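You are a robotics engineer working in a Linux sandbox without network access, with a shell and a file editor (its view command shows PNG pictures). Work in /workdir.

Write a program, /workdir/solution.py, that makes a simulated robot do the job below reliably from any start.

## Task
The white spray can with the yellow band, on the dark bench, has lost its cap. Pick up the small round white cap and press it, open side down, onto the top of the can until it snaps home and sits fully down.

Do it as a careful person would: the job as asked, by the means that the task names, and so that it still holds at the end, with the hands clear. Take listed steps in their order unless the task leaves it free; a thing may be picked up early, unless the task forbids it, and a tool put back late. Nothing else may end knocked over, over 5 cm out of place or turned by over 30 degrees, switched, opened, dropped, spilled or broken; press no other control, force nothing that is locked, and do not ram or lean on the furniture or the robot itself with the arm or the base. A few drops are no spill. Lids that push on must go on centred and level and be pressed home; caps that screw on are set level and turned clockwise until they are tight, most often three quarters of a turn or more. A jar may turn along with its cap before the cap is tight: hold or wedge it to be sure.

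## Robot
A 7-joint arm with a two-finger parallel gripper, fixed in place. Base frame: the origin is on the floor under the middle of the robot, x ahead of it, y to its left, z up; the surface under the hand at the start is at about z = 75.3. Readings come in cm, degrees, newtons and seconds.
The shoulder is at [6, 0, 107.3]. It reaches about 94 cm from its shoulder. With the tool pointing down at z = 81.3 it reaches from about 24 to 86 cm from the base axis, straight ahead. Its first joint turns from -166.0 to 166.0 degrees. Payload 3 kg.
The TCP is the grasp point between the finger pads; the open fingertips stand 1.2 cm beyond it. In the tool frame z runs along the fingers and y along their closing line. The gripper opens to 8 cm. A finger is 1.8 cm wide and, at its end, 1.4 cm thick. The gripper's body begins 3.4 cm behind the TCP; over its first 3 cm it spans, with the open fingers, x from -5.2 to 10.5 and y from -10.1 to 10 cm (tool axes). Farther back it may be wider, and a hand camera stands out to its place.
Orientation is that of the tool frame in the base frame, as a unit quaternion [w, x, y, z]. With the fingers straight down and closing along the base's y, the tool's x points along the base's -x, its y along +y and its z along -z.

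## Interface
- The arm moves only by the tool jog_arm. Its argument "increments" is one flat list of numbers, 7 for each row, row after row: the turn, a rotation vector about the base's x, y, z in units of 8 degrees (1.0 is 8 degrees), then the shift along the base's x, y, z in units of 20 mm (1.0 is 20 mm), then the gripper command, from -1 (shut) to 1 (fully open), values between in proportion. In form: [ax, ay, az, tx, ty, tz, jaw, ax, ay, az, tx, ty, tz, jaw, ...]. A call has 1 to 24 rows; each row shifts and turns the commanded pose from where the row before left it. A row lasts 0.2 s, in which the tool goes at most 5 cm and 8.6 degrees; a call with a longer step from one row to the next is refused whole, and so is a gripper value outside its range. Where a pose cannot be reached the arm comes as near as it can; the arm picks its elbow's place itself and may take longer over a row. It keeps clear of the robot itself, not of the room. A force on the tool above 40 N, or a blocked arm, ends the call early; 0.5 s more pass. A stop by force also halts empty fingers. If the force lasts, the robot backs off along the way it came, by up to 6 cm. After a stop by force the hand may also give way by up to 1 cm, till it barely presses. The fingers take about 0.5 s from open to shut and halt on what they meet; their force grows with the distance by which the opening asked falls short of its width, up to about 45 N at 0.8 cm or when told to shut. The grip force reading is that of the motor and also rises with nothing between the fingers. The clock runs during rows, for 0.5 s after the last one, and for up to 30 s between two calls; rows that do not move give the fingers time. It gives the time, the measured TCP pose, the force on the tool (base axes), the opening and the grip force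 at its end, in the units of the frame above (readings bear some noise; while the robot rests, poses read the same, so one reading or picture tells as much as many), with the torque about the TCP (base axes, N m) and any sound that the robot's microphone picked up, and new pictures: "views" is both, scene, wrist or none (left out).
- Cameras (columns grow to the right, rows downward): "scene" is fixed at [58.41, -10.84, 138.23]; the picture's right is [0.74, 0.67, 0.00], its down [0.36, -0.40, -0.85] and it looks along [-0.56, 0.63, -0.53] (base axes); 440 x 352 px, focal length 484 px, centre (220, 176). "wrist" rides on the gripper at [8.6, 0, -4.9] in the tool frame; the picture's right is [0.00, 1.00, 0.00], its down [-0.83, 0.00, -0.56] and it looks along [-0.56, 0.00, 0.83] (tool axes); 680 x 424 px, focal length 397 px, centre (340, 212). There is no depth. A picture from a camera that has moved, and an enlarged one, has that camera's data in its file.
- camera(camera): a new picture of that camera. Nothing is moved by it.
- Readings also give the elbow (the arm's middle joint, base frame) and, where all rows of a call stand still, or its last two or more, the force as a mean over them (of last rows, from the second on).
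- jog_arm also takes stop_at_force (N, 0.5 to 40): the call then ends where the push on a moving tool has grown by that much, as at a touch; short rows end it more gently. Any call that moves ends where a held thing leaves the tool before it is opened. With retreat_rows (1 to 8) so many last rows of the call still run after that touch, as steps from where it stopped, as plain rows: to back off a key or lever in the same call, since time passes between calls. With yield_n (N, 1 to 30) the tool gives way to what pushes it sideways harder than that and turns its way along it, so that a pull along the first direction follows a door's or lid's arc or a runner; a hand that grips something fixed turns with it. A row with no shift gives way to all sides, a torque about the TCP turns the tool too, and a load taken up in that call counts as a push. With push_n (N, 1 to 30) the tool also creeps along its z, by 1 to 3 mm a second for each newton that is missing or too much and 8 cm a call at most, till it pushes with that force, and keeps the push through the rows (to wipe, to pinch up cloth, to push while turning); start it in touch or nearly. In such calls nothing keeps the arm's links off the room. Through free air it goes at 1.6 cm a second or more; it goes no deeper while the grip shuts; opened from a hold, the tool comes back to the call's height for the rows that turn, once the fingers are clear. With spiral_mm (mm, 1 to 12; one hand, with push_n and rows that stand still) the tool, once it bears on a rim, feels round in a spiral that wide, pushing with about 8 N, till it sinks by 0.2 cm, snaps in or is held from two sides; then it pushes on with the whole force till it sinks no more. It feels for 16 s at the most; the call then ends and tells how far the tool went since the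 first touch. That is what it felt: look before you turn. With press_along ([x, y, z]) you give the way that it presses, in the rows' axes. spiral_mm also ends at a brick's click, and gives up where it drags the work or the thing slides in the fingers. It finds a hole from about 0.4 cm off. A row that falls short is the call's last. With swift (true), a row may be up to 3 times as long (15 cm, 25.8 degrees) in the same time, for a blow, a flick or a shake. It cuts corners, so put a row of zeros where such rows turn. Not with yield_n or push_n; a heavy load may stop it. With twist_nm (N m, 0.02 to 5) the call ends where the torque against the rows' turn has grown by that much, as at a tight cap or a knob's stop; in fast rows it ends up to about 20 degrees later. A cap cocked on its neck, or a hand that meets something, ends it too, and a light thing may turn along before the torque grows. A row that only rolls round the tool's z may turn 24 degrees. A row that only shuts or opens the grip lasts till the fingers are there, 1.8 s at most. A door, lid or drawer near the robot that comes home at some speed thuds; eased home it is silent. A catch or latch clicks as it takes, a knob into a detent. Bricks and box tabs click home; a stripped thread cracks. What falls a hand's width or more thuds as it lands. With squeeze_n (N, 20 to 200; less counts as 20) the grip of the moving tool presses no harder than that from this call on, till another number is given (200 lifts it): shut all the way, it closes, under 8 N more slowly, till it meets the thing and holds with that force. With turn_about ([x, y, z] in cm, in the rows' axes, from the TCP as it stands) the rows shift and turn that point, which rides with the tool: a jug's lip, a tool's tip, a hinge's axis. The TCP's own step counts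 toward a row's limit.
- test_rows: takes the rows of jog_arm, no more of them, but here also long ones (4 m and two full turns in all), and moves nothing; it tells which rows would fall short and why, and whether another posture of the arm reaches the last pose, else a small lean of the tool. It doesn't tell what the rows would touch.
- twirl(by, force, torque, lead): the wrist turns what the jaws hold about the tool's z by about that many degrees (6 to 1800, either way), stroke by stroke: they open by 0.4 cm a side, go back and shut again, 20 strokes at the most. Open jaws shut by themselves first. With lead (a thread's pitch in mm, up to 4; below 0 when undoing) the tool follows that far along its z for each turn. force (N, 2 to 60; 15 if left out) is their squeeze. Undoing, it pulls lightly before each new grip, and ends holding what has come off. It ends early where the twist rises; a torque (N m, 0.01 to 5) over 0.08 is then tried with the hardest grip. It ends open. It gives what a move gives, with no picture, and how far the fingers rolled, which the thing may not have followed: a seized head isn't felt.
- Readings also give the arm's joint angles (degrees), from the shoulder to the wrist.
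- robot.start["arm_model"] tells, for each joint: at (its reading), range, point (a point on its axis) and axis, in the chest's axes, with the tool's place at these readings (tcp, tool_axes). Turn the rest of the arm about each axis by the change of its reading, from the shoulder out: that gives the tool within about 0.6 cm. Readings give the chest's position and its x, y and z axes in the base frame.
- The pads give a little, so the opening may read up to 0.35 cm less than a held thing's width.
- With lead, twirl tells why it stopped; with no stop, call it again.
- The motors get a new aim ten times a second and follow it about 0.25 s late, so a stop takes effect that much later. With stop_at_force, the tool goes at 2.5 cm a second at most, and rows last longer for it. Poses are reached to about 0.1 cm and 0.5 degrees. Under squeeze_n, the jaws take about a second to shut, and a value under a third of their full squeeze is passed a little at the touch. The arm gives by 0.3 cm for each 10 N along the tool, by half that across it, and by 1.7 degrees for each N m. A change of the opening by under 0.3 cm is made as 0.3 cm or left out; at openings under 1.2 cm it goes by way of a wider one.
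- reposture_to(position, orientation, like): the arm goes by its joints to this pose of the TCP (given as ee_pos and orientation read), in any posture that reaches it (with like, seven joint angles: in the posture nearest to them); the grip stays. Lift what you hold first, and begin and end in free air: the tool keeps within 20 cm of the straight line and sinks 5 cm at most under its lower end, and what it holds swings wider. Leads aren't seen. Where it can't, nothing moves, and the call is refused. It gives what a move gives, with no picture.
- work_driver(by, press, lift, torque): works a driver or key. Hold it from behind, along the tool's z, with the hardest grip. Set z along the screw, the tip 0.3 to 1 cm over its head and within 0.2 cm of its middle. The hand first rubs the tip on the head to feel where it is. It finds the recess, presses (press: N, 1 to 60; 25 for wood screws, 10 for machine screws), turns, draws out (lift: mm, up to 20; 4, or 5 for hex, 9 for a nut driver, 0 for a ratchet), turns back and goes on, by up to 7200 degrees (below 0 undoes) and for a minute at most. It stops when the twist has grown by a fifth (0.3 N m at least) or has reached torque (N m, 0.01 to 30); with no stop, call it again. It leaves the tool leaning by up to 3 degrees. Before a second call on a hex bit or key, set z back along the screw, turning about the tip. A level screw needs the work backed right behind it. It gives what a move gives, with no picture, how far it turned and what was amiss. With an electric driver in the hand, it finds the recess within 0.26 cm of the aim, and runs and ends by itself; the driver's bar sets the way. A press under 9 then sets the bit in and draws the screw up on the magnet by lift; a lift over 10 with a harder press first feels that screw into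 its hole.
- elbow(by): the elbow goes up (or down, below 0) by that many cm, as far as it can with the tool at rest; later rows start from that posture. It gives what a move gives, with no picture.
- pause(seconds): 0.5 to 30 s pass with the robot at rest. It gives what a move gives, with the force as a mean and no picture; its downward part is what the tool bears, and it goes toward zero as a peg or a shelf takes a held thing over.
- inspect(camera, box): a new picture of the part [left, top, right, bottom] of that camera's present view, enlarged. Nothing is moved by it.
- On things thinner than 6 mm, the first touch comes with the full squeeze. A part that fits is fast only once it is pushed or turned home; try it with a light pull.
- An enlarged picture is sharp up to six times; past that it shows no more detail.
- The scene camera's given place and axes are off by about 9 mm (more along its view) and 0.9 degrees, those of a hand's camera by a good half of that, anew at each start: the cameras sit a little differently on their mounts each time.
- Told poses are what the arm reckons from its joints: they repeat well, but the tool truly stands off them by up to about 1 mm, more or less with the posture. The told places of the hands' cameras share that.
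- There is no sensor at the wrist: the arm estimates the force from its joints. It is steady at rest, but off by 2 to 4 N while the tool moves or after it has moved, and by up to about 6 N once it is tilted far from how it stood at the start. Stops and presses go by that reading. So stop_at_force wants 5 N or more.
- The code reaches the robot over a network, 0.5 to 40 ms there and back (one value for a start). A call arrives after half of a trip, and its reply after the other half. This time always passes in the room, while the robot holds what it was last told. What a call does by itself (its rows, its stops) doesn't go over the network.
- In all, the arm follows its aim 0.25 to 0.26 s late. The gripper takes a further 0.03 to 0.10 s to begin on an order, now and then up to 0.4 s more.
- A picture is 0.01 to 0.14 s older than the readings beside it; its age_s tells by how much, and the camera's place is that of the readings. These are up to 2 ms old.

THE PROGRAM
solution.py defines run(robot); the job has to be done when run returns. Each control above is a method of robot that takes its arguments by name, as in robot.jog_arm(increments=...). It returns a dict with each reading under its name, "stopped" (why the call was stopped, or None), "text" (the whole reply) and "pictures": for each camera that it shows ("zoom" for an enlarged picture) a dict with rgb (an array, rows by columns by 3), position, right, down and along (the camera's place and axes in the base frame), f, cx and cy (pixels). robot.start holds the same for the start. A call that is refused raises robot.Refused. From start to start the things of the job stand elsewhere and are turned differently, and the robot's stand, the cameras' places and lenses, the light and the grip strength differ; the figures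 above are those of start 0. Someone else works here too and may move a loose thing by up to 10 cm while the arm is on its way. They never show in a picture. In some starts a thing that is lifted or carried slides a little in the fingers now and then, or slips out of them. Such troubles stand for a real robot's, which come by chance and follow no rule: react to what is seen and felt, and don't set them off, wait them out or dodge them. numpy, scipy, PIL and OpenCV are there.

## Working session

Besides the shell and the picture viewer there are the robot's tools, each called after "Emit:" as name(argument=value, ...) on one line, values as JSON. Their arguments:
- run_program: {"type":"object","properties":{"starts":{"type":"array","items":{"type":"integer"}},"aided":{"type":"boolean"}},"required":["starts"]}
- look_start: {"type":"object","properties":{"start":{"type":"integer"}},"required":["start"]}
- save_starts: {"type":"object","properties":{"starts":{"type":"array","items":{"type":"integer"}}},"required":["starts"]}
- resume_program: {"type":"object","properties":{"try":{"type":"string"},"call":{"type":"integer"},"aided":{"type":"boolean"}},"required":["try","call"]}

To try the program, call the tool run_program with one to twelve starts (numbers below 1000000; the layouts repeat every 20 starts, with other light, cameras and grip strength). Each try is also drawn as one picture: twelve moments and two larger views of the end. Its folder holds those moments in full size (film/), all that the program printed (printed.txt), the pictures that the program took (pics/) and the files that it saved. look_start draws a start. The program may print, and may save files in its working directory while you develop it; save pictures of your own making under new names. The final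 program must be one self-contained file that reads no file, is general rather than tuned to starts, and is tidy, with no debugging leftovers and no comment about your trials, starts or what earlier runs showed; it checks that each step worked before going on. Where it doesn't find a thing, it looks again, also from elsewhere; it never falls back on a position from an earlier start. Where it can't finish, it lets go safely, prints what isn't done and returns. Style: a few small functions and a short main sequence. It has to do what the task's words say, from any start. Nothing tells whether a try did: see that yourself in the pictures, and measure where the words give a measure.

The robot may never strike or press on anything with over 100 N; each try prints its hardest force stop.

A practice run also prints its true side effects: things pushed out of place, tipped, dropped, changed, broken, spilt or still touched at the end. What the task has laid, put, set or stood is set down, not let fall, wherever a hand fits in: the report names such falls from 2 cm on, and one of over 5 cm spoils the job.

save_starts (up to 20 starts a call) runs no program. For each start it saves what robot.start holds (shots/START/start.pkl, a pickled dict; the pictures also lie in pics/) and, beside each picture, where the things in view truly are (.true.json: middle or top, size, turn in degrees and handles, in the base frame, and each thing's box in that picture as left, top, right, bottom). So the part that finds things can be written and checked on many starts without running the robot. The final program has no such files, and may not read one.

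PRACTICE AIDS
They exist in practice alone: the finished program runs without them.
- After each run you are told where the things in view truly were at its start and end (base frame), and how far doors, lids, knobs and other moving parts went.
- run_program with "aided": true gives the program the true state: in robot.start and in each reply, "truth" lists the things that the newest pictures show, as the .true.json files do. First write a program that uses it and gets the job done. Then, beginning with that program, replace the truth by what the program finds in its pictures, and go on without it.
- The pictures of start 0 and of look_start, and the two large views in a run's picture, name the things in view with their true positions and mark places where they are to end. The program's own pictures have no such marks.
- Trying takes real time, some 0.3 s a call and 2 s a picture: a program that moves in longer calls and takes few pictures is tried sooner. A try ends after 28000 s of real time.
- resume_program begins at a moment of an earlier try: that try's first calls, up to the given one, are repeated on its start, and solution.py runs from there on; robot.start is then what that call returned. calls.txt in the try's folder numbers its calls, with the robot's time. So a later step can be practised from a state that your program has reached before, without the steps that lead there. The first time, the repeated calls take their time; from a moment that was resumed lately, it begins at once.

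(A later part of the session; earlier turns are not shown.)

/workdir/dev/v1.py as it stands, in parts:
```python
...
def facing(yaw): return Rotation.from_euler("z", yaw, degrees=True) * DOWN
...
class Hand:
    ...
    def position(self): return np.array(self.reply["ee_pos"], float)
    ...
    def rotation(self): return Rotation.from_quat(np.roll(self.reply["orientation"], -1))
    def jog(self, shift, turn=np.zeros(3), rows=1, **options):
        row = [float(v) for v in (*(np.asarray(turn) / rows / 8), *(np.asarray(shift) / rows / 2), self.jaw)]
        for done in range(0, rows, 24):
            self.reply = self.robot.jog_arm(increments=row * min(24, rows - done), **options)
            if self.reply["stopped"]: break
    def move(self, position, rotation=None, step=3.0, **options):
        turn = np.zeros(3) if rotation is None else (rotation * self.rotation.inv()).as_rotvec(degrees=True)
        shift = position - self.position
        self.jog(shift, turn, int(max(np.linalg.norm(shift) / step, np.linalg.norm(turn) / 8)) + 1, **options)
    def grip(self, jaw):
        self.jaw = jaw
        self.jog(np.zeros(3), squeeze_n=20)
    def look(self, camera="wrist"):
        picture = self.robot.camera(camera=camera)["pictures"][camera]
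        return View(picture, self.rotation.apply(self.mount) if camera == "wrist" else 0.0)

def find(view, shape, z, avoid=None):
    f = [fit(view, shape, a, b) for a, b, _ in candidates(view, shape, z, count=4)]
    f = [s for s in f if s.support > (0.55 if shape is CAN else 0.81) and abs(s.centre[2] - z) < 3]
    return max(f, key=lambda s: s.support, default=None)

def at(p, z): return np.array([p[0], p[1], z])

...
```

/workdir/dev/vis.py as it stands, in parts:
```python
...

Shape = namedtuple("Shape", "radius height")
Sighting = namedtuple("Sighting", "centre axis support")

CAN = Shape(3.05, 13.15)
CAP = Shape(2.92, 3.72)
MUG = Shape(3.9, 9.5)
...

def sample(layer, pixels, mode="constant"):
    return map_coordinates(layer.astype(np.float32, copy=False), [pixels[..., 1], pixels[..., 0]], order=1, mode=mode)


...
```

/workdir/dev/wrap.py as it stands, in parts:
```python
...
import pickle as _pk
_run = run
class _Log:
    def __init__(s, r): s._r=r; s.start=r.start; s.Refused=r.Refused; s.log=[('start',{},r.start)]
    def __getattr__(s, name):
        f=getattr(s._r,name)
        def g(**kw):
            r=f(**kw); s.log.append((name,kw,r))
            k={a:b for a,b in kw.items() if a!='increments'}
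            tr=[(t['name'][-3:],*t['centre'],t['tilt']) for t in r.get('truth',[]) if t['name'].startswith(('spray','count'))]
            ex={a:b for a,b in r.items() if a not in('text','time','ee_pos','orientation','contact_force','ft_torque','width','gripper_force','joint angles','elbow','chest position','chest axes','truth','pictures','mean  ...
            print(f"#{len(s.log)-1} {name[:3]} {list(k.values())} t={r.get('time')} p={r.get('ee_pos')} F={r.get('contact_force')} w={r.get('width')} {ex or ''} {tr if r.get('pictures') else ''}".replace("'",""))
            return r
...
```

View /workdir/pics/a.png

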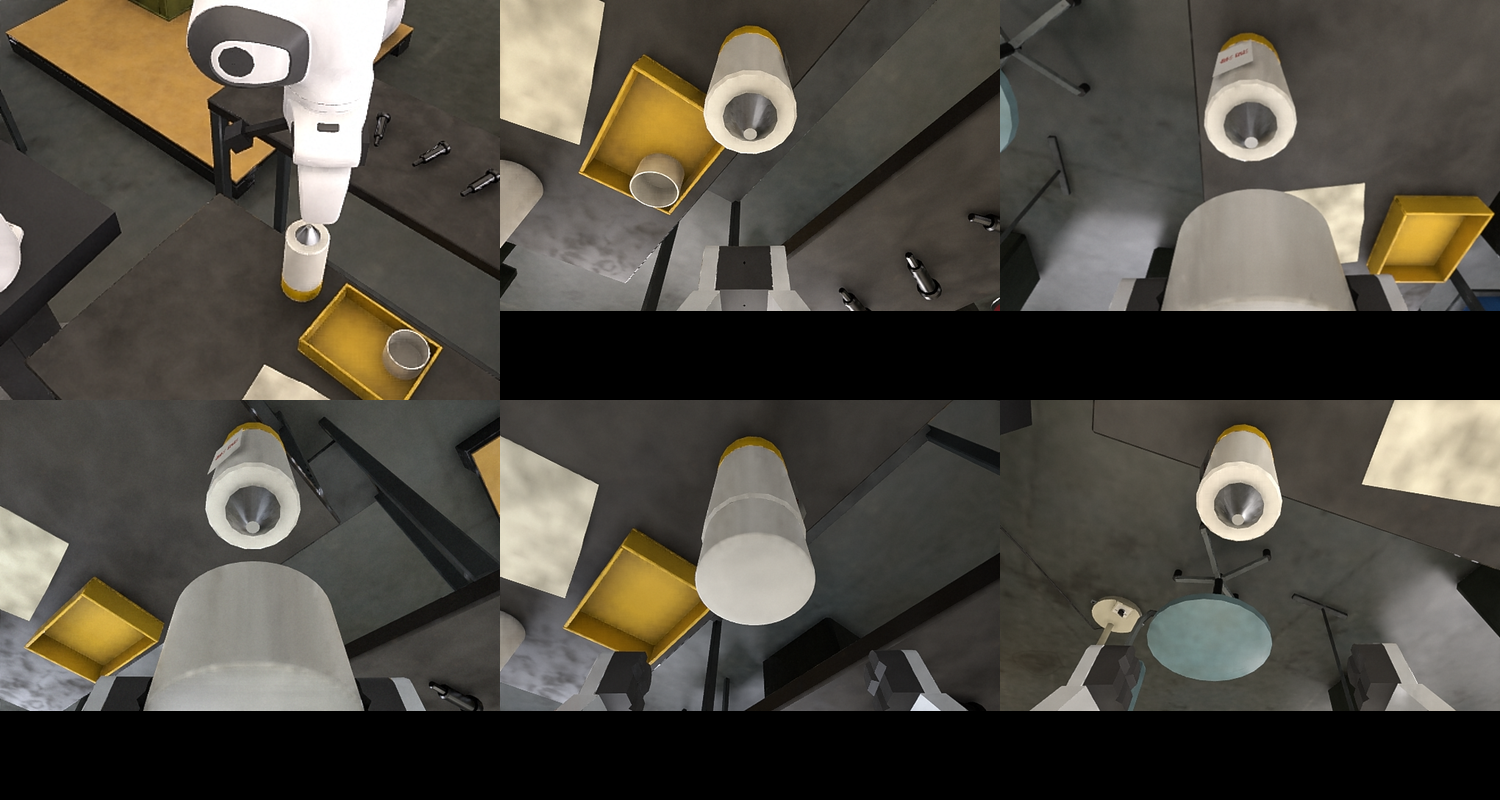

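```bash
cd /workdir; python3 - <<'E'
s=open('dev/wrap.py').read()
s=s.replace('''            print(f"#''','''            if name in('camera','inspect'): _note(f"#{len(s.log)-1} {kw['camera']} {tr}".replace("'",""))
            elif name=='test_rows': _note(f"#{len(s.log)-1} test {r['text'][:200]}")
            else: _note(f"#''').replace("{ex or ''} {tr if r.get('pictures') else ''}","{ {a:str(b)[:70] for a,b in ex.items() if not a.startswith('stopped in')} or ''}")
s=s.replace("_run = run\n","_run = run\ndef _note(*a):\n    with open('trace.txt','a') as f: _print(*a,file=f)\n_print = print\ndef print(*a): _note('>>',*a); _print(*a)\n")
open('dev/wrap.py','w').write(s)
E
sed -i 's/Shape(3.05, 13.15)/Shape(3.09, 13.1)/; s/Shape(2.92, 3.72)/Shape(2.895, 3.68)/' dev/vis.py
cat > dev/e3.py <<'E'

def lean(yaw,t): return facing(yaw)*Rotation.from_euler('y',t,degrees=True)
def run(robot):
    hand=Hand(robot)   # start 19: bench 75.3, tray (30,69) yaw 41
    spot=np.array([28.,42.,0]); yaw=43
    for t in (-15,-22,-28,45,55,62,68):
        hand.move(at(spot,75.3+9),lean(yaw,t)); _note(t,hand.rotation.apply([1,0,0]),hand.reply['joint angles'])
        hand.move(at(spot,75.3+1.0),lean(yaw,t),step=.4,stop_at_force=5); print(t,'min height',round(hand.position[2]-75.3,2),hand.reply['stopped'] is not None)
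        if t in(-22,62): hand.look('scene')
        hand.move(at(spot,75.3+9))
    hand.move(at(spot,75.3+25),lean(yaw,0))
    cap=find(hand.look(),CAP,77.5)
    hand.move(at(cap.centre,75.3+22),lean(yaw+180-30,0))
    cap=find(hand.look(),CAP,77.5)
    hand.move(at(cap.centre,75.3+9),stop_at_force=8); hand.grip(.8)
    cap=find(hand.look(),CAP,77.5)
    hand.move(at(cap.centre,78.4),stop_at_force=8); hand.jaw=-1
    for n in (20,30,40,60):
        hand.jog(np.zeros(3),rows=4,squeeze_n=n); print(n,hand.reply['width'],hand.reply['gripper_force'])
    hand.look(); hand.grip(.8); hand.move(at(cap.centre,75.3+22))
E
cat dev/vis.py dev/v1.py dev/e3.py dev/wrap.py > solution.py
```

```text
(no output)
```

Emit:
run_program(starts=[19], aided=true)

```text
start 19: the program ran to its end; ended at 75 s after 38 calls; force stops 1, the hardest at 40 N; side effects: none; picture: runs/005_start19/film.png
truly, at the start (base frame, cm): spray can middle [18.9, 60.8, 83.0], turned -68.0 degrees; cotton rag middle [41.9, 55.5, 75.4], its own corners [[43.3, 42.9, 75.4], [54.5, 56.7, 75.4], [40.6, 67.8, 75.4], [29.6, 54.2, 75.4]], 100% lying open
truly, at the end (base frame, cm): spray can middle [18.9, 60.8, 83.0], turned -68.0 degrees; spray can cap middle [30.2, 69.3, 77.6], turned 40.0 degrees; counting tray middle [30.2, 69.1, 77.0], turned 41.0 degrees; cotton rag middle [41.9, 55.5, 75.4], its own corners [[43.3, 42.9, 75.4], [54.5, 56.7, 75.4], [40.6, 67.8, 75.4], [29.6, 54.2, 75.4]], 100% lying open
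-15 min height 1.48 True
-22 min height 1.48 True
-28 min height 1.51 True
45 min height 1.48 True
55 min height 1.66 True
62 min height 2.46 True
68 min height 3.14 True
20 5.81 22.4
30 5.81 21.6
40 5.81 22.1
60 5.81 22.1
```

```bash
cd /workdir; grep -v "^#.*jog \[\] .*w=[0-9.]* $" runs/005_start19/trace.txt | cut -c1-200
```

```text
-15 [-0.71 -0.66 -0.26] [56.9, 12.3, 0.5, 148.4, -38.3, 6.2, 52.2]
#2 jog [5] t=6.9 p=[28.02, 42.03, 76.78] F=[0.6, 0.3, -1.2] w=7.99 {stopped: stopped in row 20: the force on the tool passed its limit at 40 N (the, stops so far: 1, the hardest at 40 N}
>> -15 min height 1.48 True
#3 jog [] t=8.1 p=[27.97, 41.84, 84.26] F=[0.6, -1.5, -1.3] w=7.99 {stops so far: 1, the hardest at 40 N}
#4 jog [] t=8.9 p=[28.09, 42.12, 84.38] F=[-0.5, -0.4, -0.8] w=7.99 {stops so far: 1, the hardest at 40 N}
-22 [-0.68 -0.63 -0.38] [77.0, 14.8, -23.3, 145.2, -72.1, -1.2, 84.8]
#5 jog [5] t=13.8 p=[28.02, 41.91, 76.78] F=[-1.0, -2.3, 1.3] w=7.97 {stopped: stopped in row 21: the force on the tool changed by as much as was ask, stops so far: 1, the hardest at 40 N}
>> -22 min height 1.48 True
#6 scene [(can, 18.9, 60.8, 83.0, 0), (ray, 30.2, 69.1, 77.0, 0), (cap, 30.2, 69.1, 77.6, 0)]
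#7 jog [] t=15.0 p=[27.9, 41.97, 84.29] F=[-0.5, -1.1, -0.6] w=7.99 {stops so far: 1, the hardest at 40 N}
#8 jog [] t=15.8 p=[28.19, 42.05, 84.33] F=[-0.3, -1.1, 0.1] w=7.99 {stops so far: 1, the hardest at 40 N}
-28 [-0.65 -0.59 -0.48] [39.9, 14.8, 14.9, 140.7, -109.9, 9.5, 118.8]
#9 jog [5] t=20.6 p=[27.8, 42.02, 76.81] F=[-0.5, -1.2, 0.6] w=7.99 {stopped: stopped in row 21: the force on the tool changed by as much as was ask, stops so far: 1, the hardest at 40 N}
>> -28 min height 1.51 True
#10 jog [] t=21.8 p=[28.13, 41.99, 84.32] F=[-1.1, -1.2, -1.0] w=7.99 {stops so far: 1, the hardest at 40 N}
#11 jog [] t=24.4 p=[28.0, 42.04, 84.3] F=[1.5, -2.2, 0.0] w=7.99 {stops so far: 1, the hardest at 40 N}
45 [-0.52 -0.48  0.71] [7.8, 53.6, 57.3, 106.0, -24.3, 88.3, 37.7]
#12 jog [5] t=29.3 p=[28.06, 41.96, 76.78] F=[0.8, -2.7, 1.9] w=7.99 {stopped: stopped in row 21: the force on the tool changed by as much as was ask, stops so far: 1, the hardest at 40 N}
>> 45 min height 1.48 True
#13 jog [] t=30.4 p=[27.96, 41.98, 84.35] F=[1.0, -1.8, 0.9] w=7.99 {stops so far: 1, the hardest at 40 N}
#14 jog [] t=31.3 p=[28.02, 42.0, 84.3] F=[0.5, -2.4, 0.4] w=7.99 {stops so far: 1, the hardest at 40 N}
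55 [-0.42 -0.39  0.82] [12.0, 58.5, 54.3, 97.5, -20.2, 98.5, 37.1]
#15 jog [5] t=36.1 p=[28.05, 42.04, 76.96] F=[1.1, -3.5, 2.9] w=7.99 {stopped: stopped in row 21: the force on the tool changed by as much as was ask, stops so far: 1, the hardest at 40 N}
>> 55 min height 1.66 True
#16 jog [] t=37.2 p=[27.95, 42.01, 84.33] F=[0.6, -2.0, 1.4] w=7.99 {stops so far: 1, the hardest at 40 N}
#17 jog [] t=38.0 p=[27.94, 42.0, 84.33] F=[1.1, -1.3, 1.4] w=7.99 {stops so far: 1, the hardest at 40 N}
62 [-0.34 -0.32  0.88] [15.3, 62.3, 52.4, 91.0, -17.7, 106.2, 36.8]
#18 jog [5] t=42.3 p=[27.98, 41.99, 77.76] F=[0.9, -3.1, 2.6] w=7.99 {stopped: stopped in row 19: the force on the tool changed by as much as was ask, stops so far: 1, the hardest at 40 N}
>> 62 min height 2.46 True
#19 scene [(can, 18.9, 60.8, 83.0, 0), (cap, 30.2, 69.1, 77.6, 0), (ray, 30.2, 69.1, 77.0, 0)]
#20 jog [] t=43.5 p=[27.99, 42.0, 84.32] F=[1.0, -2.6, 0.6] w=7.99 {stops so far: 1, the hardest at 40 N}
#21 jog [] t=44.2 p=[28.04, 42.0, 84.3] F=[1.4, -2.4, 1.1] w=7.99 {stops so far: 1, the hardest at 40 N}
68 [-0.28 -0.26  0.93] [18.8, 64.4, 49.2, 85.7, -14.5, 111.9, 35.8]
#22 jog [5] t=48.3 p=[28.08, 42.04, 78.44] F=[0.6, -2.6, 2.7] w=7.99 {stopped: stopped in row 17: the force on the tool changed by as much as was ask, stops so far: 1, the hardest at 40 N}
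>> 68 min height 3.14 True
#23 jog [] t=49.2 p=[27.93, 41.97, 84.28] F=[1.7, -3.4, 0.8] w=7.99 {stops so far: 1, the hardest at 40 N}
#24 jog [] t=51.5 p=[28.02, 41.97, 100.27] F=[-1.4, -2.3, -2.1] w=7.99 {stops so far: 1, the hardest at 40 N}
#25 wrist [(can, 18.9, 60.8, 83.0, 0), (cap, 30.2, 69.1, 77.6, 0), (ray, 30.2, 69.1, 77.0, 0)]
#26 jog [] t=56.1 p=[30.34, 68.5, 97.22] F=[-0.8, -1.1, -0.8] w=7.99 {stops so far: 1, the hardest at 40 N}
#27 wrist [(can, 18.9, 60.8, 83.0, 0), (cap, 30.2, 69.1, 77.6, 0), (ray, 30.2, 69.1, 77.0, 0)]
#28 jog [8] t=62.0 p=[30.15, 69.51, 84.35] F=[-0.3, -0.8, -0.5] w=7.99 {stops so far: 1, the hardest at 40 N}
#29 jog [20] t=63.0 p=[30.16, 69.51, 84.36] F=[-0.2, -0.9, -0.6] w=7.2 {stops so far: 1, the hardest at 40 N}
#30 wrist [(can, 18.9, 60.8, 83.0, 0), (cap, 30.2, 69.1, 77.6, 0), (ray, 30.2, 69.1, 77.0, 0)]
#31 jog [8] t=66.1 p=[30.16, 69.33, 78.42] F=[0.0, -1.0, -0.5] w=7.2 {stops so far: 1, the hardest at 40 N}
#32 jog [20] t=67.6 p=[30.15, 69.32, 78.39] F=[0.0, -1.2, -0.6] w=5.81 {stops so far: 1, the hardest at 40 N}
>> 20 5.81 22.4
#33 jog [30] t=69.0 p=[30.15, 69.32, 78.39] F=[0.1, -1.0, -0.6] w=5.81 {stops so far: 1, the hardest at 40 N}
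>> 30 5.81 21.6
#34 jog [40] t=70.3 p=[30.15, 69.32, 78.39] F=[-0.1, -1.2, -0.5] w=5.81 {stops so far: 1, the hardest at 40 N}
>> 40 5.81 22.1
#35 jog [60] t=71.6 p=[30.15, 69.32, 78.39] F=[0.0, -1.2, -0.6] w=5.81 {stops so far: 1, the hardest at 40 N}
>> 60 5.81 22.1
#36 wrist [(can, 18.9, 60.8, 83.0, 0), (cap, 30.2, 69.3, 77.6, 0), (ray, 30.2, 69.1, 77.0, 0)]
#37 jog [20] t=72.6 p=[30.15, 69.32, 78.4] F=[0.2, -1.2, -0.5] w=7.2 {stops so far: 1, the hardest at 40 N}
#38 jog [] t=74.6 p=[30.15, 69.29, 97.34] F=[0.1, -0.1, -0.3] w=7.2 {stops so far: 1, the hardest at 40 N}
```

```bash
cd /workdir; cat > solution.py <<'E'
def run(robot):
    for inc in ([0,0,2,3,0,0,1, 0,0,0,0,0,-5,1],[0,0,0,10,20,0,1,0,0,0,0,0,-5,1],[0,0,-15,0,0,0,1]):
        r=robot.test_rows(increments=inc); print({k:v for k,v in r.items()})
E
```

```text
(no output)
```

Emit:
run_program(starts=[5], aided=true)

```text
start 5: the program ran to its end; ended at 0 s after 3 calls; force stops 0; side effects: none; picture: runs/006_start5/film.png
truly, at the start (base frame, cm): spray can middle [41.7, -5.8, 82.2], turned -75.0 degrees
truly, at the end (base frame, cm): spray can middle [41.7, -5.8, 82.2], turned -75.0 degrees
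{'stopped': None, 'text': 'every row is in reach', 'every row is in reach': '', 'truth': [{'name': 'spray can', 'centre': [41.7, -5.8, 82.2], 'size': [6.2, 6.2, 15.5], 'yaw': -75.0, 'tilt': 0, 'foot_top_z': [74.5, 89.9]}], 'pictures': {}}
{'stopped': None, 'text': 'every row is in reach', 'every row is in reach': '', 'truth': [{'name': 'spray can', 'centre': [41.7, -5.8, 82.2], 'size': [6.2, 6.2, 15.5], 'yaw': -75.0, 'tilt': 0, 'foot_top_z': [74.5, 89.9]}], 'pictures': {}}
{'stopped': None, 'text': 'every row is in reach', 'every row is in reach': '', 'truth': [{'name': 'spray can', 'centre': [41.7, -5.8, 82.2], 'size': [6.2, 6.2, 15.5], 'yaw': -75.0, 'tilt': 0, 'foot_top_z': [74.5, 89.9]}], 'pictures': {}}
```

```bash
cd /workdir; cat > dev/main.py <<'E'
"""Put the white cap on the spray can and press it until it snaps home.

Lengths are in cm, angles in degrees, forces in N. Can, cap and mug are found as cylinders
whose outline is fitted to the edges in a picture. The cap's axis points to its closed end.
"""
from collections import namedtuple
from itertools import product

import cv2
import numpy as np
from scipy.ndimage import map_coordinates
from scipy.optimize import least_squares
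from scipy.spatial.distance import cdist
from scipy.spatial.transform import Rotation

Shape = namedtuple("Shape", "radius height")
Sighting = namedtuple("Sighting", "centre axis support")

CAN = Shape(3.09, 13.1)  # without the nozzle
CAP = Shape(2.895, 3.68)
MUG = Shape(3.9, 9.5)
NOZZLE_HEIGHT = 2.4
TRAY_HEIGHT = 3.5
BENCH_Z = 75.3  # a first guess; the can tells the true height

UP = np.array([0.0, 0.0, 1.0])
SEAT = (CAN.height / 2 + 0.25 + CAP.height / 2) * UP  # from the can's middle to the fitted cap's
SHOULDER = np.array([6.0, 0.0, 107.3])
HOVER = 25.5  # height of the tool over the bench for looking and travelling
FINGERTIP = 1.2
OPENING = 7.0
SQUEEZE = 30
PRESS_FORCE = 30
LEAN_RANGE = (-30, 60)  # within it, a hand at the cap's height clears the bench
ATTEMPTS = 14


class Setback(Exception):
    """A step did not work."""


# ---------------------------------------------------------------- geometry

def unit(v):
    return v / (np.linalg.norm(v, axis=-1, keepdims=True) + 1e-9)


def at_height(point, z):
    return np.array([point[0], point[1], z])


def apart(a, b):
    """Horizontal distance."""
    return np.linalg.norm((a - b)[..., :2], axis=-1)


def wrap(angle):
    return (angle + 180) % 360 - 180


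def heading(yaw):
    return np.array([np.cos(np.radians(yaw)), np.sin(np.radians(yaw)), 0.0])


def yaw_of(direction):
    return np.degrees(np.arctan2(direction[1], direction[0]))


def bearing(point):
    return yaw_of(point - SHOULDER)


def facing(yaw, lean=0, roll=0):
    """Fingers down and the wrist camera looking towards yaw; a lean above 0 raises the camera."""
    return Rotation.from_euler("ZYX", [yaw, 180 + lean, roll], degrees=True)


def wrist_twist(position, rotation):
    """Roughly how far the last joint is from the middle of its range."""
    return wrap(yaw_of(rotation.apply([0, 1, 0])) - bearing(position) - 135)


def righting_lean(axis_in_tool):
    """The lean of the hand at which a cap that is held like this is upright."""
    return np.degrees(np.arctan2(axis_in_tool[0], -axis_in_tool[2]))


def box(*spans, step=1.5):
    """Points that fill a box."""
    return np.array(list(product(*[np.linspace(a, b, int((b - a) / step) + 2) for a, b in spans])))


# ---------------------------------------------------------------- seeing

class View:
    """A picture and its camera; mount is a shift and a turn that correct the camera, in its own axes."""

    def __init__(self, picture, mount=np.zeros(6)):
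        axes = np.array([picture[name] for name in ("right", "down", "along")], float)
        self.eye = picture["position"] + mount[:3] @ axes
        self.axes = Rotation.from_rotvec(mount[3:] @ axes).apply(axes)
        self.f, self.middle = picture["f"], np.array([picture["cx"], picture["cy"]]) - 0.5
        self.rgb = cv2.GaussianBlur(np.asarray(picture["rgb"], np.float32), (0, 0), 0.8)
        self.grain = np.median(np.linalg.norm(np.diff(self.rgb, axis=1), axis=2))
        hue, saturation, self.value = cv2.split(cv2.cvtColor(self.rgb, cv2.COLOR_RGB2HSV))
        self.yellow = (abs(hue - 45) < 15) & (saturation > 0.6) & (self.value > 40)
        self.pale = (saturation < 0.4) & (self.value > 95)

    def project(self, points):
        local = (points - self.eye) @ self.axes.T
        return self.middle + self.f * local[..., :2] / np.maximum(local[..., 2:], 1.0)

    def shows(self, pixels):
        return np.all((pixels > 2) & (pixels < np.array(self.value.shape[::-1]) - 3), axis=-1)

    def scale(self, point):
        """Pixels per cm."""
        return self.f / max((point - self.eye) @ self.axes[2], 5.0)

    def area(self, pixels):
        """Mask of the convex hull of these pixels."""
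        hull = cv2.convexHull(np.round(pixels).astype(np.int32))
        return cv2.fillConvexPoly(np.zeros(self.value.shape, np.uint8), hull, 1) > 0


def sample(layer, pixels, mode="constant"):
    return map_coordinates(np.asarray(layer, np.float32), [pixels[..., 1], pixels[..., 0]], order=1, mode=mode)


def outline(view, shape, centre, axis=UP):
    """Pixels and normals along a cylinder's near rim (48), far rim (24) and two sides (12 each)."""
    part = np.repeat([0, 1, 2], [48, 24, 24])[:, None]
    around = np.r_[np.linspace(-0.98, 0.98, 48), np.linspace(-0.95, 0.95, 24), [-1] * 12, [1] * 12][:, None]
    along = np.r_[[0.5] * 48, [-0.5] * 24, np.tile(np.linspace(-0.44, 0.44, 12), 2)][:, None]
    to_eye = view.eye - centre[..., None, :]
    rise = to_eye @ axis[:, None]
    aside = to_eye - rise * axis
    arc = np.arccos(shape.radius / np.maximum(np.linalg.norm(aside, axis=-1, keepdims=True), shape.radius))
    angle = around * np.where((part == 0) & (abs(rise) > shape.height / 2), np.pi, arc)
    spokes = np.cos(angle) * unit(aside) + np.sin(angle) * np.cross(axis, unit(aside))
    points = centre[..., None, :] + shape.radius * spokes + np.copysign(shape.height, rise) * along * axis
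    pixels = view.project(points)
    tangents = view.project(points + 0.01 * np.where(part == 2, axis, np.cross(axis, spokes))) - pixels
    return pixels, unit(tangents)[..., ::-1] * [1, -1]


def nearest_edges(view, pixels, normals, reach):
    """How far along each normal the likeliest edge lies, and how clear it is, from 0 to 1."""
    steps = 0.25 * np.arange(-int(4 * reach) - 3, int(4 * reach) + 4)
    lines = pixels[:, None] + steps[:, None] * normals[:, None]
    colours = np.stack([sample(view.rgb[..., c], lines, "nearest") for c in range(3)], axis=-1)
    slope = np.linalg.norm(colours[:, 4:] - colours[:, :-4], axis=-1)
    floor = np.maximum(np.maximum(slope[:, 2:], slope[:, :-2]), 2 + 2 * view.grain)
    clarity = (slope[:, 1:-1] >= floor) * slope[:, 1:-1] / (slope[:, 1:-1] + 15)
    best = np.argmax(clarity * np.exp(-0.5 * (steps[3:-3] / reach) ** 2), axis=1)
    return steps[3:-3][best], clarity[np.arange(len(best)), best] * view.shows(pixels)


def fit(view, shape, centre, axis=UP, may_tilt=False):
    """Draw a guessed cylinder onto the picture's edges. Support is the share of its outline that they bear out."""
    scale = view.scale(centre)

    def pose(q):
        return centre + q[:3], unit(axis + q[3:] / shape.radius) if may_tilt else axis

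    def misfit(q):
        gaps = np.sum((outline(view, shape, *pose(q))[0] - pixels) * normals, axis=1) - offsets
        return np.r_[gaps * np.sqrt(clarity), 0.1 * q]

    q = np.zeros(6 if may_tilt else 3)
    for reach in np.geomspace(max(0.7 * scale, 4), max(0.1 * scale, 2), 5):
        pixels, normals = outline(view, shape, *pose(q))
        offsets, clarity = nearest_edges(view, pixels, normals, reach)
        q = least_squares(misfit, q, loss="cauchy", f_scale=reach / 5, max_nfev=8).x
    pixels, normals = outline(view, shape, *pose(q))
    on_edge = nearest_edges(view, pixels, normals, max(0.07 * scale, 1))[1] > 0
    return Sighting(*pose(q), on_edge.sum() / max(view.shows(pixels).sum(), 50))


def candidates(view, shape, z, mask, axes=(UP,), count=3):
    """The places at height z, in reach and within the mask, and the axes whose outline best matches the picture."""
    grid = np.mgrid[-50:100:0.6, -90:90:0.6, 0:1].reshape(3, -1).T + z * UP
    grid = grid[(abs(apart(grid, SHOULDER) - 57) < 35) & (sample(mask, view.project(grid)) > 0.5)]
    if not len(grid):
        return
    tone = np.log(view.rgb + 25)
    field = np.sum((cv2.Sobel(tone, -1, 1, 0) + 1j * cv2.Sobel(tone, -1, 0, 1)) ** 2, axis=2)
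    field /= abs(field) + 0.15
    blur = 0.2 * view.scale(np.median(grid, axis=0))
    real, imaginary = (cv2.GaussianBlur(np.float32(part), (0, 0), blur) for part in (field.real, field.imag))

    def match(centres, axis):
        pixels, normals = outline(view, shape, centres, axis)
        wanted = (normals @ [1, 1j]) ** 2
        return np.mean(sample(real, pixels) * wanted.real + sample(imaginary, pixels) * wanted.imag, axis=1)

    batches = np.array_split(grid, len(grid) // 1000 + 1)
    scores = np.array([np.concatenate([match(batch, axis) for batch in batches]) for axis in axes])
    for _ in range(count):
        which, where = np.unravel_index(scores.argmax(), scores.shape)
        yield grid[where], axes[which]
        scores[np.ix_(abs(np.dot(axes, axes[which])) > 0.8, apart(grid, grid[where]) < 2)] = -1


def best_of(sightings, support):
    return max((s for s in sightings if s.support > support), key=lambda s: s.support, default=None)


def find_standing(view, shape, bench):
    z = bench.z + shape.height / 2
    fits = [fit(view, shape, centre) for centre, _ in candidates(view, shape, z, view.pale)]
    return [s for s in fits if abs(s.centre[2] - z) < 4]


def find_can(view, bench):
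    """The pale cylinder of the can's size that has a yellow band round its foot."""
    def banded(can):
        front = yaw_of(view.eye - can.centre)
        band = [can.centre + CAN.radius * heading(front + a) - 4.8 * UP for a in range(-50, 51, 10)]
        return sample(view.yellow, view.project(np.array(band))).mean() > 0.3

    return best_of(filter(banded, find_standing(view, CAN, bench)), 0.6)


def shows_hollow(view, centre, axis):
    """Whether the cap's end on this side is the open one: the closed end is evenly bright."""
    across = np.linalg.svd([axis])[2][1:]
    disc = box((-1, 1), (-1, 1), step=0.05)
    disc = disc[np.linalg.norm(disc, axis=1) < 0.88] @ across * CAP.radius
    pixels = view.project(centre + axis * CAP.height / 2 + disc)
    tones = sample(view.value, pixels, "nearest")[sample(view.yellow, pixels) == 0]
    return np.ptp(np.percentile(tones, [8, 97])) / np.median(tones)


def find_cap(view, bench):
    """The cap in any attitude on the bench, or else on top of the can."""
    mask = view.pale & ~view.area(outline(view, CAN, bench.can)[0])
    tipped = [heading(a) for a in range(0, 180, 15)] + [unit(UP + heading(a)) for a in range(0, 360, 30)]
    on_can = bench.can + SEAT
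    searches = (candidates(view, CAP, bench.z + 2.1, mask),
                candidates(view, CAP, bench.z + 3.3, mask, tipped, 5),
                [(on_can + shift, UP) for shift in box((-0.6, 0.6), (-0.6, 0.6), (0, 0.3))])
    found = []
    for guesses in searches:
        for centre, axis in guesses:
            cap = fit(view, CAP, centre, axis, may_tilt=True)
            if np.linalg.norm(cap.centre - centre) < 0.06 * np.linalg.norm(view.eye - centre):
                found.append(cap)
        if best_of(found, 0.88):
            break
    cap = best_of(found, 0.62)
    if cap is None:
        return None
    near_end = cap.axis * np.sign(cap.axis @ (view.eye - cap.centre))
    return cap._replace(axis=-near_end if shows_hollow(view, cap.centre, near_end) > 0.15 else near_end)


def find_tray_rim(view, bench):
    """Points along the rim of the yellow tray, if it is in view."""
    can_area = view.area(outline(view, Shape(CAN.radius + 0.5, CAN.height + 1), bench.can)[0])
    count, labels, stats, _ = cv2.connectedComponentsWithStats(np.uint8(view.yellow & ~can_area))
    if count < 2:
        return None
    inside = view.area(np.argwhere(labels == 1 + stats[1:, cv2.CC_STAT_AREA].argmax())[:, ::-1])
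    grid = np.mgrid[-40:40:0.15, -40:40:0.15, 0:1].reshape(3, -1).T + at_height(view.eye, bench.z)
    for height in (0, TRAY_HEIGHT):
        grid = grid[sample(inside, view.project(grid + height * UP)) > 0.5]
    if not 150 < len(grid) * 0.15 ** 2 < 220:
        return None
    middle, size, angle = cv2.minAreaRect(np.float32(grid[:, :2]))
    corners = cv2.boxPoints((middle, (size[0] - 0.3, size[1] - 0.3), angle))
    return np.linspace(corners, np.roll(corners, 1, axis=0), 40).reshape(-1, 2)


# ---------------------------------------------------------------- the bench and the hand

class Bench:
    """Where the bench's top and the things on it were last seen."""

    FINGER = np.r_[box((-1, 1), (3, OPENING / 2 + 1.6), (-0.8, FINGERTIP), step=0.5),
                   box((-1.1, 1.1), (3, OPENING / 2 + 2.8), (-3.4, -1.2), step=0.7)]
    HAND = np.r_[FINGER, FINGER * [1, -1, 1], box((-5.3, 5.3), (-10.3, 10.3), (-10, -3.4)),
                 box((5, 10.5), (-2.5, 2.5), (-10, -3.4)), box((-5, 5), (-5, 5), (-26, -10), step=2.5)]

    def __init__(self):
        self.z, self.can, self.cap, self.mug, self.tray = BENCH_Z, None, None, None, None

    def survey(self, view):
        can, mug = find_can(view, self), best_of(find_standing(view, MUG, self), 0.6)
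        if can:
            self.can = at_height(can.centre, self.can[2])
        if mug and apart(mug.centre, self.can) > 6:
            self.mug = mug.centre
        tray = find_tray_rim(view, self)
        if tray is not None:
            self.tray = tray

    def clearance(self, position, rotation):
        """The room, beyond a margin, between the hand in this pose and the can, the mug and the tray."""
        posts = [(*self.can[:2], CAN.radius + 1, CAN.height + NOZZLE_HEIGHT)] if apart(position, self.can) > 3 else []
        posts += [] if self.mug is None else [(*self.mug[:2], 2 * MUG.radius, MUG.height + 1)]
        posts += [] if self.tray is None else [(*point, 0.4, TRAY_HEIGHT) for point in self.tray]
        posts = np.reshape(posts, (-1, 4))
        along = rotation.apply(UP)
        to_elbow = SHOULDER + 30 * UP - position
        wrist = position - 20.7 * along + 8.8 * unit(to_elbow - (to_elbow @ along) * along)
        points = np.r_[position + rotation.apply(self.HAND), wrist + box((-7, 7), (-7, 7), (-5.5, 0), step=3)]
        beside = cdist(points[:, :2], posts[:, :2]) - posts[:, 2]
        return np.maximum(beside, points[:, 2:] - self.z - posts[:, 3]).min(initial=10)


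class Hand:
    """The robot's controls, with the commanded pose kept track of."""

    def __init__(self, robot):
        self.robot, self.reply, self.jaw = robot, robot.start, 1.0
        self.aim = self.position, self.rotation
        self.mount = np.zeros(6)
        self.load = None  # the held cap, in the tool's frame
        self.snapped = False

    @property
    def position(self):
        return np.array(self.reply["ee_pos"], float)

    @property
    def rotation(self):
        return Rotation.from_quat(np.roll(self.reply["orientation"], -1))

    @property
    def holding(self):
        return self.load is not None and abs(self.reply["width"] - 2 * CAP.radius) < 0.6

    def row(self, shift, turn):
        return [float(v) for v in (*turn / 8, *shift / 2, self.jaw)]

    def jog(self, shift, turn=np.zeros(3), rows=1, **options):
        """Shift and turn the tool in equal rows. Returns why it ended early, if it did."""
        self.aim = self.aim[0] + shift, Rotation.from_rotvec(turn, degrees=True) * self.aim[1]
        for done in range(0, rows, 24):
            increments = self.row(shift / rows, turn / rows) * min(24, rows - done)
            self.reply = self.robot.jog_arm(increments=increments, **options)
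            self.snapped |= "snap" in str(self.reply.get("heard"))
            if self.reply["stopped"] or "out of reach" in self.reply["text"]:
                self.aim = self.position, self.rotation
                if "left the tool" in self.reply["text"]:
                    self.grip(OPENING)
                    raise Setback("the cap slipped out of the fingers")
                return self.reply["stopped"] or "a pose was out of reach"
        return None

    def way_to(self, position, rotation):
        """The shifts and turns that lead to a pose without winding the wrist past its limit."""
        poses = [self.aim, (position, rotation)]
        if abs(wrist_twist(*poses[0]) - wrist_twist(*poses[1])) > 150:
            halfway = (self.aim[0] + position) / 2
            poses.insert(1, (halfway, facing(bearing(halfway) + 45)))
        return [(b[0] - a[0], (b[1] * a[1].inv()).as_rotvec(degrees=True)) for a, b in zip(poses, poses[1:])]

    def move(self, position, rotation=None, step=3.0, **options):
        for shift, turn in self.way_to(position, self.aim[1] if rotation is None else rotation):
            rows = int(max(np.linalg.norm(shift) / step, np.linalg.norm(turn) / 8)) + 1
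            trouble = self.jog(shift, turn, rows, **options)
            if trouble:
                raise Setback(trouble)

    def travel(self, position, rotation):
        """Go straight up first, then across."""
        if self.position[2] < position[2] - 4:
            self.move(at_height(self.aim[0], position[2] - 4))
        self.move(position, rotation)

    def reaches(self, position, rotation, z):
        """Whether the arm can come down to this pose from height z."""
        way = self.way_to(at_height(position, z), rotation) + [((position[2] - z) * UP, np.zeros(3))]
        increments = [value for shift, turn in way for value in self.row(shift, turn)]
        return "every row is in reach" in self.robot.test_rows(increments=increments)["text"]

    def grip(self, opening):
        self.jaw, self.load = opening / 4 - 1, None
        self.jog(np.zeros(3), rows=3, squeeze_n=SQUEEZE)

    def carries(self, cap):
        """Note where the cap sits in the fingers."""
        to_tool = self.rotation.inv()
        self.load = cap._replace(centre=to_tool.apply(cap.centre - self.position), axis=to_tool.apply(cap.axis))

    def picture(self, camera):
        return self.robot.camera(camera=camera)["pictures"][camera]

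    def look(self):
        return View(self.picture("wrist"), self.mount)


# ---------------------------------------------------------------- finding things

def places_to_look(hand, bench, find, last_seen):
    """Where the thing was last seen, where the scene camera shows it, then all over the bench."""
    if last_seen is not None:
        yield last_seen
    middle = bearing(hand.position if bench.can is None else bench.can)
    for turn, reach in [(0, 44), (30, 44), (-30, 44), (-30, 68), (0, 68), (30, 68), (60, 44), (0, 36), (-60, 44)]:
        hint = find(View(hand.picture("scene")), bench)
        if hint and (last_seen is None or apart(hint.centre, last_seen) > 3):
            last_seen = hint.centre
            yield last_seen
        yield SHOULDER + reach * heading(np.clip(middle + turn, -110, 110))


def locate(hand, bench, find, last_seen, name, stand_off=0):
    """Bring the wrist camera over a thing. Returns the sighting and the view."""
    for place in places_to_look(hand, bench, find, last_seen):
        for _ in range(3):
            post = SHOULDER + np.clip(apart(place, SHOULDER) - stand_off, 30, 72) * heading(bearing(place))
            hand.travel(at_height(post, bench.z + HOVER), facing(bearing(place)))
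            view = hand.look()
            seen = find(view, bench)
            if seen is None:
                break
            if apart(seen.centre, place) < 2.5:
                return seen, view
            place = seen.centre
    raise Setback(f"the {name} is nowhere to be seen")


def calibrate(hand, bench):
    """Find how the wrist camera truly sits, such that the can shows in one place from all sides."""
    can = locate(hand, bench, find_can, bench.can, "can")[0].centre
    bench.can, pictures = can, [hand.picture("wrist")]
    for turn, roll, distance in ((-40, -15, 10), (0, 25, 16), (50, -15, 10)):
        rotation = facing(bearing(can) + turn, 0, roll)
        hand.move(can + CAN.height / 2 * UP - distance * rotation.apply(UP), rotation)
        pictures.append(hand.picture("wrist"))
    mount, stiffness = np.zeros(6), np.repeat([0.1, 7.0], 3)
    for _ in range(2):
        rows, seen = [np.c_[np.zeros((6, 3)), np.diag(stiffness)]], [-stiffness * mount]
        for view in (View(picture, mount) for picture in pictures):
            sighting = find_can(view, bench)
            if sighting is None:
                raise Setback("the can went out of sight")
            rows.append(np.c_[np.eye(3), -view.axes.T, -np.cross(view.axes, sighting.centre - view.eye).T])
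            seen.append(sighting.centre)
        solution, misfit = np.linalg.lstsq(np.vstack(rows), np.concatenate(seen), rcond=None)[:2]
        mount = mount + solution[3:]
    if misfit[0] > 0.2:
        raise Setback("the views of the can disagree")
    hand.mount, bench.can, bench.z = mount, solution[:3], solution[2] - CAN.height / 2


def see_held_cap(hand, view):
    """Measure the cap in the fingers, where it may have slid. Returns whether it is held well enough to be pressed on."""
    centre, axis = hand.load.centre, hand.load.axis
    if abs(righting_lean(axis)) > 20:
        return False
    fits = []
    for turn, down, aside in product((0, 18, -18), (0, 0.9), (0, 0.7, -0.7)):
        turned = Rotation.from_euler("y", turn, degrees=True).apply(axis)
        guess = hand.position + hand.rotation.apply(centre + [aside, 0, down])
        fits.append(fit(view, CAP, guess, hand.rotation.apply(turned), may_tilt=True))
        if fits[-1].support > 0.85:
            break
    cap = best_of(fits, 0.7)
    if cap is None:
        return False
    hand.carries(cap)
    return abs(righting_lean(hand.load.axis)) < 12 and abs(hand.load.centre[0]) < 0.7 and hand.load.centre[2] < 2


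# ---------------------------------------------------------------- handling the cap

def choose_pose(hand, bench, options, purpose):
    """The cheapest of some (cost, position, rotation) that has room and is in reach."""
    rooms = np.array([bench.clearance(position, rotation) for _, position, rotation in options])
    costs = np.array([option[0] for option in options]) - 15 * np.minimum(rooms, 0.8)
    for index in [i for i in np.argsort(costs) if rooms[i] > 0][:40]:
        if hand.reaches(*options[index][1:], bench.z + HOVER - 4):
            return options[index][1:]
    raise Setback(f"there is no room to {purpose}")


def grasps(cap, bench):
    """Grasps across the cap's diameter; those from which it is soonest upright cost least."""
    ahead = bearing(cap.centre)
    if abs(cap.axis[2]) > 0.99:
        yaws = ahead + np.arange(0, 360, 7.5)
    else:
        yaws = yaw_of(cap.axis) + np.array([0, 180])
    deep = cap.centre[2] + 0.4 + 0.4 * abs(cap.axis[2])
    over_rim = max(deep, bench.z + TRAY_HEIGHT + FINGERTIP + 0.1)
    for yaw, (lean, z) in product(yaws, [(0, deep), (0, over_rim), (-30, deep), (-20, deep), (30, deep)]):
        position, rotation = at_height(cap.centre, z), facing(yaw, lean)
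        needed = righting_lean(rotation.inv().apply(cap.axis))
        left = abs(needed - np.clip(needed, *LEAN_RANGE))
        if abs(wrist_twist(position, rotation)) < 145:
            yield left + 30 * (abs(needed) > 10) + 25 * (z - deep) + 0.05 * abs(wrap(yaw - ahead)), position, rotation


def pick_up(hand, bench):
    cap, view = locate(hand, bench, find_cap, bench.cap, "cap", stand_off=5)
    bench.cap = cap.centre
    bench.survey(view)
    position, rotation = choose_pose(hand, bench, list(grasps(cap, bench)), "grasp the cap")
    hand.grip(OPENING)
    hand.travel(at_height(position, bench.z + HOVER - 4), rotation)
    bench.survey(hand.look())
    if bench.clearance(position, rotation) < -0.3:
        raise Setback("something is in the way of the hand")
    hand.move(position + 5 * UP, step=2)
    near = fit(hand.look(), CAP, cap.centre, cap.axis, may_tilt=True)
    if near.support < 0.55 or np.linalg.norm(near.centre - cap.centre) > 0.8:
        raise Setback("the cap is not where it was seen")
    hand.move(at_height(near.centre, position[2]), step=0.25, stop_at_force=8)
    hand.grip(0)
    hand.carries(near)
    if not hand.holding:
        hand.grip(OPENING)
        raise Setback("the fingers missed the cap")
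    hand.move(at_height(hand.aim[0], bench.z + HOVER - 4))


def set_down(hand, bench):
    """Stand the held cap on a free part of the bench, as near to upright as the hand can turn it."""
    needed = righting_lean(hand.load.axis)
    lean = np.clip(needed, *LEAN_RANGE)
    if not (abs(needed - lean) < 35 or abs(abs(needed - lean) - 90) < 15):
        lean = np.clip((needed + 45) % 90 - 45, *LEAN_RANGE)
    tilt = np.radians(needed - lean)
    height = CAP.radius * abs(np.sin(tilt)) + CAP.height / 2 * abs(np.cos(tilt))
    middle = bearing(bench.cap if bench.tray is None else at_height(bench.tray.mean(axis=0), 0))
    options = []
    for reach, aside, turn in product(range(38, 57, 3), range(-12, 13, 3), (0, -25, 25, -50, 50)):
        spot = at_height(SHOULDER + reach * heading(middle) + aside * heading(middle + 90), bench.z + height)
        if bench.clearance(spot, facing(middle + turn, -20)) > 0.5:
            rotation = facing(middle + turn, lean)
            cost = abs(aside) + abs(reach - 47) / 2 + abs(turn) / 10
            options.append((cost, spot - rotation.apply(hand.load.centre), rotation))
    position, rotation = choose_pose(hand, bench, options, "set the cap down")
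    hand.travel(at_height(position, bench.z + HOVER - 4), rotation)
    hand.move(position + UP, step=2)
    if not hand.jog(-2.2 * UP, rows=15, stop_at_force=6):
        raise Setback("there is nothing under the cap to set it on")
    bench.cap = hand.position + rotation.apply(hand.load.centre)
    hand.grip(OPENING)
    hand.move(at_height(position, bench.z + HOVER - 4), step=2)


def press(hand, depth):
    """Go straight down in small steps till the cap snaps or the full force is reached, then ease off."""
    line, rest = hand.aim[0], hand.reply["contact_force"][2]
    floor, force, hand.snapped = line[2] - depth, 0, False
    while not hand.snapped and force < PRESS_FORCE and hand.position[2] > floor and hand.aim[0][2] > floor - 2:
        trim = 0.6 * (line - hand.position) * (force < 4)
        if hand.jog(at_height(trim, -0.2)):
            break
        force = hand.reply["contact_force"][2] - rest
    hand.move(at_height(hand.aim[0], hand.position[2] - 0.1), step=0.5)


def put_on(hand, bench):
    """Centre the held cap over the can by sight and press it on. Returns False if it needs a better grip first."""
    if not see_held_cap(hand, hand.look()):
        return False
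    can, view = locate(hand, bench, find_can, bench.can, "can")
    bench.can = can.centre
    if not see_held_cap(hand, view):
        return False
    load = hand.load
    rotation = Rotation.from_rotvec(np.cross(hand.aim[1].apply(load.axis), UP)) * hand.aim[1]
    seated = bench.can + SEAT - rotation.apply(load.centre)
    hand.move(seated + (NOZZLE_HEIGHT + 1.5) * UP, rotation, step=1.5)
    view = hand.look()
    can = fit(view, CAN, bench.can)
    if can.support < 0.45 or apart(can.centre, bench.can) > 0.25:
        raise Setback("the can is not where it was seen")
    if not see_held_cap(hand, view) or np.linalg.norm(hand.load.centre - load.centre) > 0.15:
        raise Setback("the cap has slid in the fingers")
    hand.move(seated + UP, step=0.5, stop_at_force=8)
    press(hand, 1.7)
    if hand.position[2] > seated[2] + 0.6 and not hand.snapped:
        raise Setback("the cap caught on the nozzle")
    bench.cap = bench.can + SEAT
    hand.grip(8)
    hand.move(hand.position + 7 * UP, step=1.5)
    return True


def press_home(hand, bench):
    """Check that the cap is level and down on the can; if it has not snapped yet, press on its top."""
    cap = fit(hand.look(), CAP, bench.cap)
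    if cap.support < 0.55 or apart(cap.centre, bench.cap) > 1 or abs(cap.centre[2] - bench.cap[2]) > 0.4:
        raise Setback("the cap does not sit on the can")
    if not hand.snapped:
        hand.grip(0)
        hand.move(cap.centre + (CAP.height / 2 + FINGERTIP + 0.8) * UP, facing(bearing(cap.centre)), step=1)
        press(hand, 1.5)
        hand.move(hand.position + 5 * UP)
    if not hand.snapped:
        raise Setback("the cap did not snap")


def let_go(hand, bench):
    """Put down what is still held and lift the hand clear."""
    try:
        if hand.holding:
            set_down(hand, bench)
        hand.move(at_height(hand.aim[0], bench.z + HOVER))
    except (Setback, hand.robot.Refused) as trouble:
        print(f"Could not clear away: {trouble}.")


def run(robot):
    hand, bench = Hand(robot), Bench()
    for _ in range(ATTEMPTS):
        try:
            if not hand.mount.any():
                calibrate(hand, bench)
            if not hand.holding:
                pick_up(hand, bench)
            if put_on(hand, bench):
                press_home(hand, bench)
                print("Done: the cap has snapped home and sits fully down on the can.")
                return
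            set_down(hand, bench)
        except (Setback, robot.Refused) as trouble:
            print(f"Setback: {trouble}.")
    let_go(hand, bench)
    print("Not done: the cap has not snapped home on the can.")
E
cat > dev/hooks.py <<'E'

def _trace(name, fmt=None):
    f=globals()[name]
    def g(*a,**k):
        r=f(*a,**k); _note('  =',name,fmt(r,*a) if fmt else r); return r
    globals()[name]=g
_s=lambda s,*a: None if s is None else f'{s.centre} {s.axis} {s.support:.2f}'
_trace('find_can',_s); _trace('find_cap',_s); _trace('shows_hollow')
_trace('calibrate',lambda r,h,b: f'{h.mount[:3]} {np.degrees(h.mount[3:])} {b.can} z={b.z:.2f}')
_trace('see_held_cap',lambda r,h,v: f'{r} {_s(h.load)}')
_trace('choose_pose',lambda r,h,b,o,p: f'{p} {r[0]} yaw {yaw_of(r[1].apply([0,1,0]))-90:.0f} lean {np.degrees(np.arcsin(r[1].apply([1,0,0])[2])):.0f} room {b.clearance(*r):.2f} mug {b.mug}')
_trace('find_tray_rim',lambda r,*a: None if r is None else f'{r.mean(0)} {np.round(cv2.minAreaRect(np.float32(r))[1],1)}')
E
cat > dev/sum.py <<'E'
import sys,pickle,glob,re,numpy as np
np.set_printoptions(precision=2,suppress=True)
for d in sorted(glob.glob(f'/workdir/runs/{sys.argv[1]}_*'),key=lambda d:int(d.split('start')[1])):
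    L=pickle.load(open(d+'/log.pkl','rb')); tr=open(d+'/trace.txt').read()
    T={}; first={}
    for n,k,r in L:
        for t in r.get('truth',[]): T[t['name']]=t; first.setdefault(t['name'],t)
    sn=[r['contact_force'][2] for n,k,r in L if 'snap' in str(r.get('heard'))]
    o=f"{d.split('/')[-1]} snap@{sn} t={max(r.get('time') or 0 for n,k,r in L)}"
    if 'spray can cap' in T:
        o+=f" cap-can {np.subtract(T['spray can cap']['centre'],T['spray can']['centre'])} tilt {T['spray can cap']['tilt']}"
        m=re.search(r'calibrate .* z=([\d.]+)',tr)
        if m: o+=f" zerr {float(m[1])-first['spray can']['foot_top_z'][0]:.2f}"
        o+=' moved '+str({n:round(float(np.linalg.norm(np.subtract(T[n]['centre'],first[n]['centre']))),1) for n in T if n not in('spray can cap','piercing punch') and np.linalg.norm(np.subtract(T[n]['centre'],first[n]['centre']))>.25})
    print(o,[l[3:60] for l in tr.split('\n') if l.startswith('>>') and 'Done' not in l])
E
cat dev/main.py dev/wrap.py dev/hooks.py > solution.py
```

```text
(no output)
```

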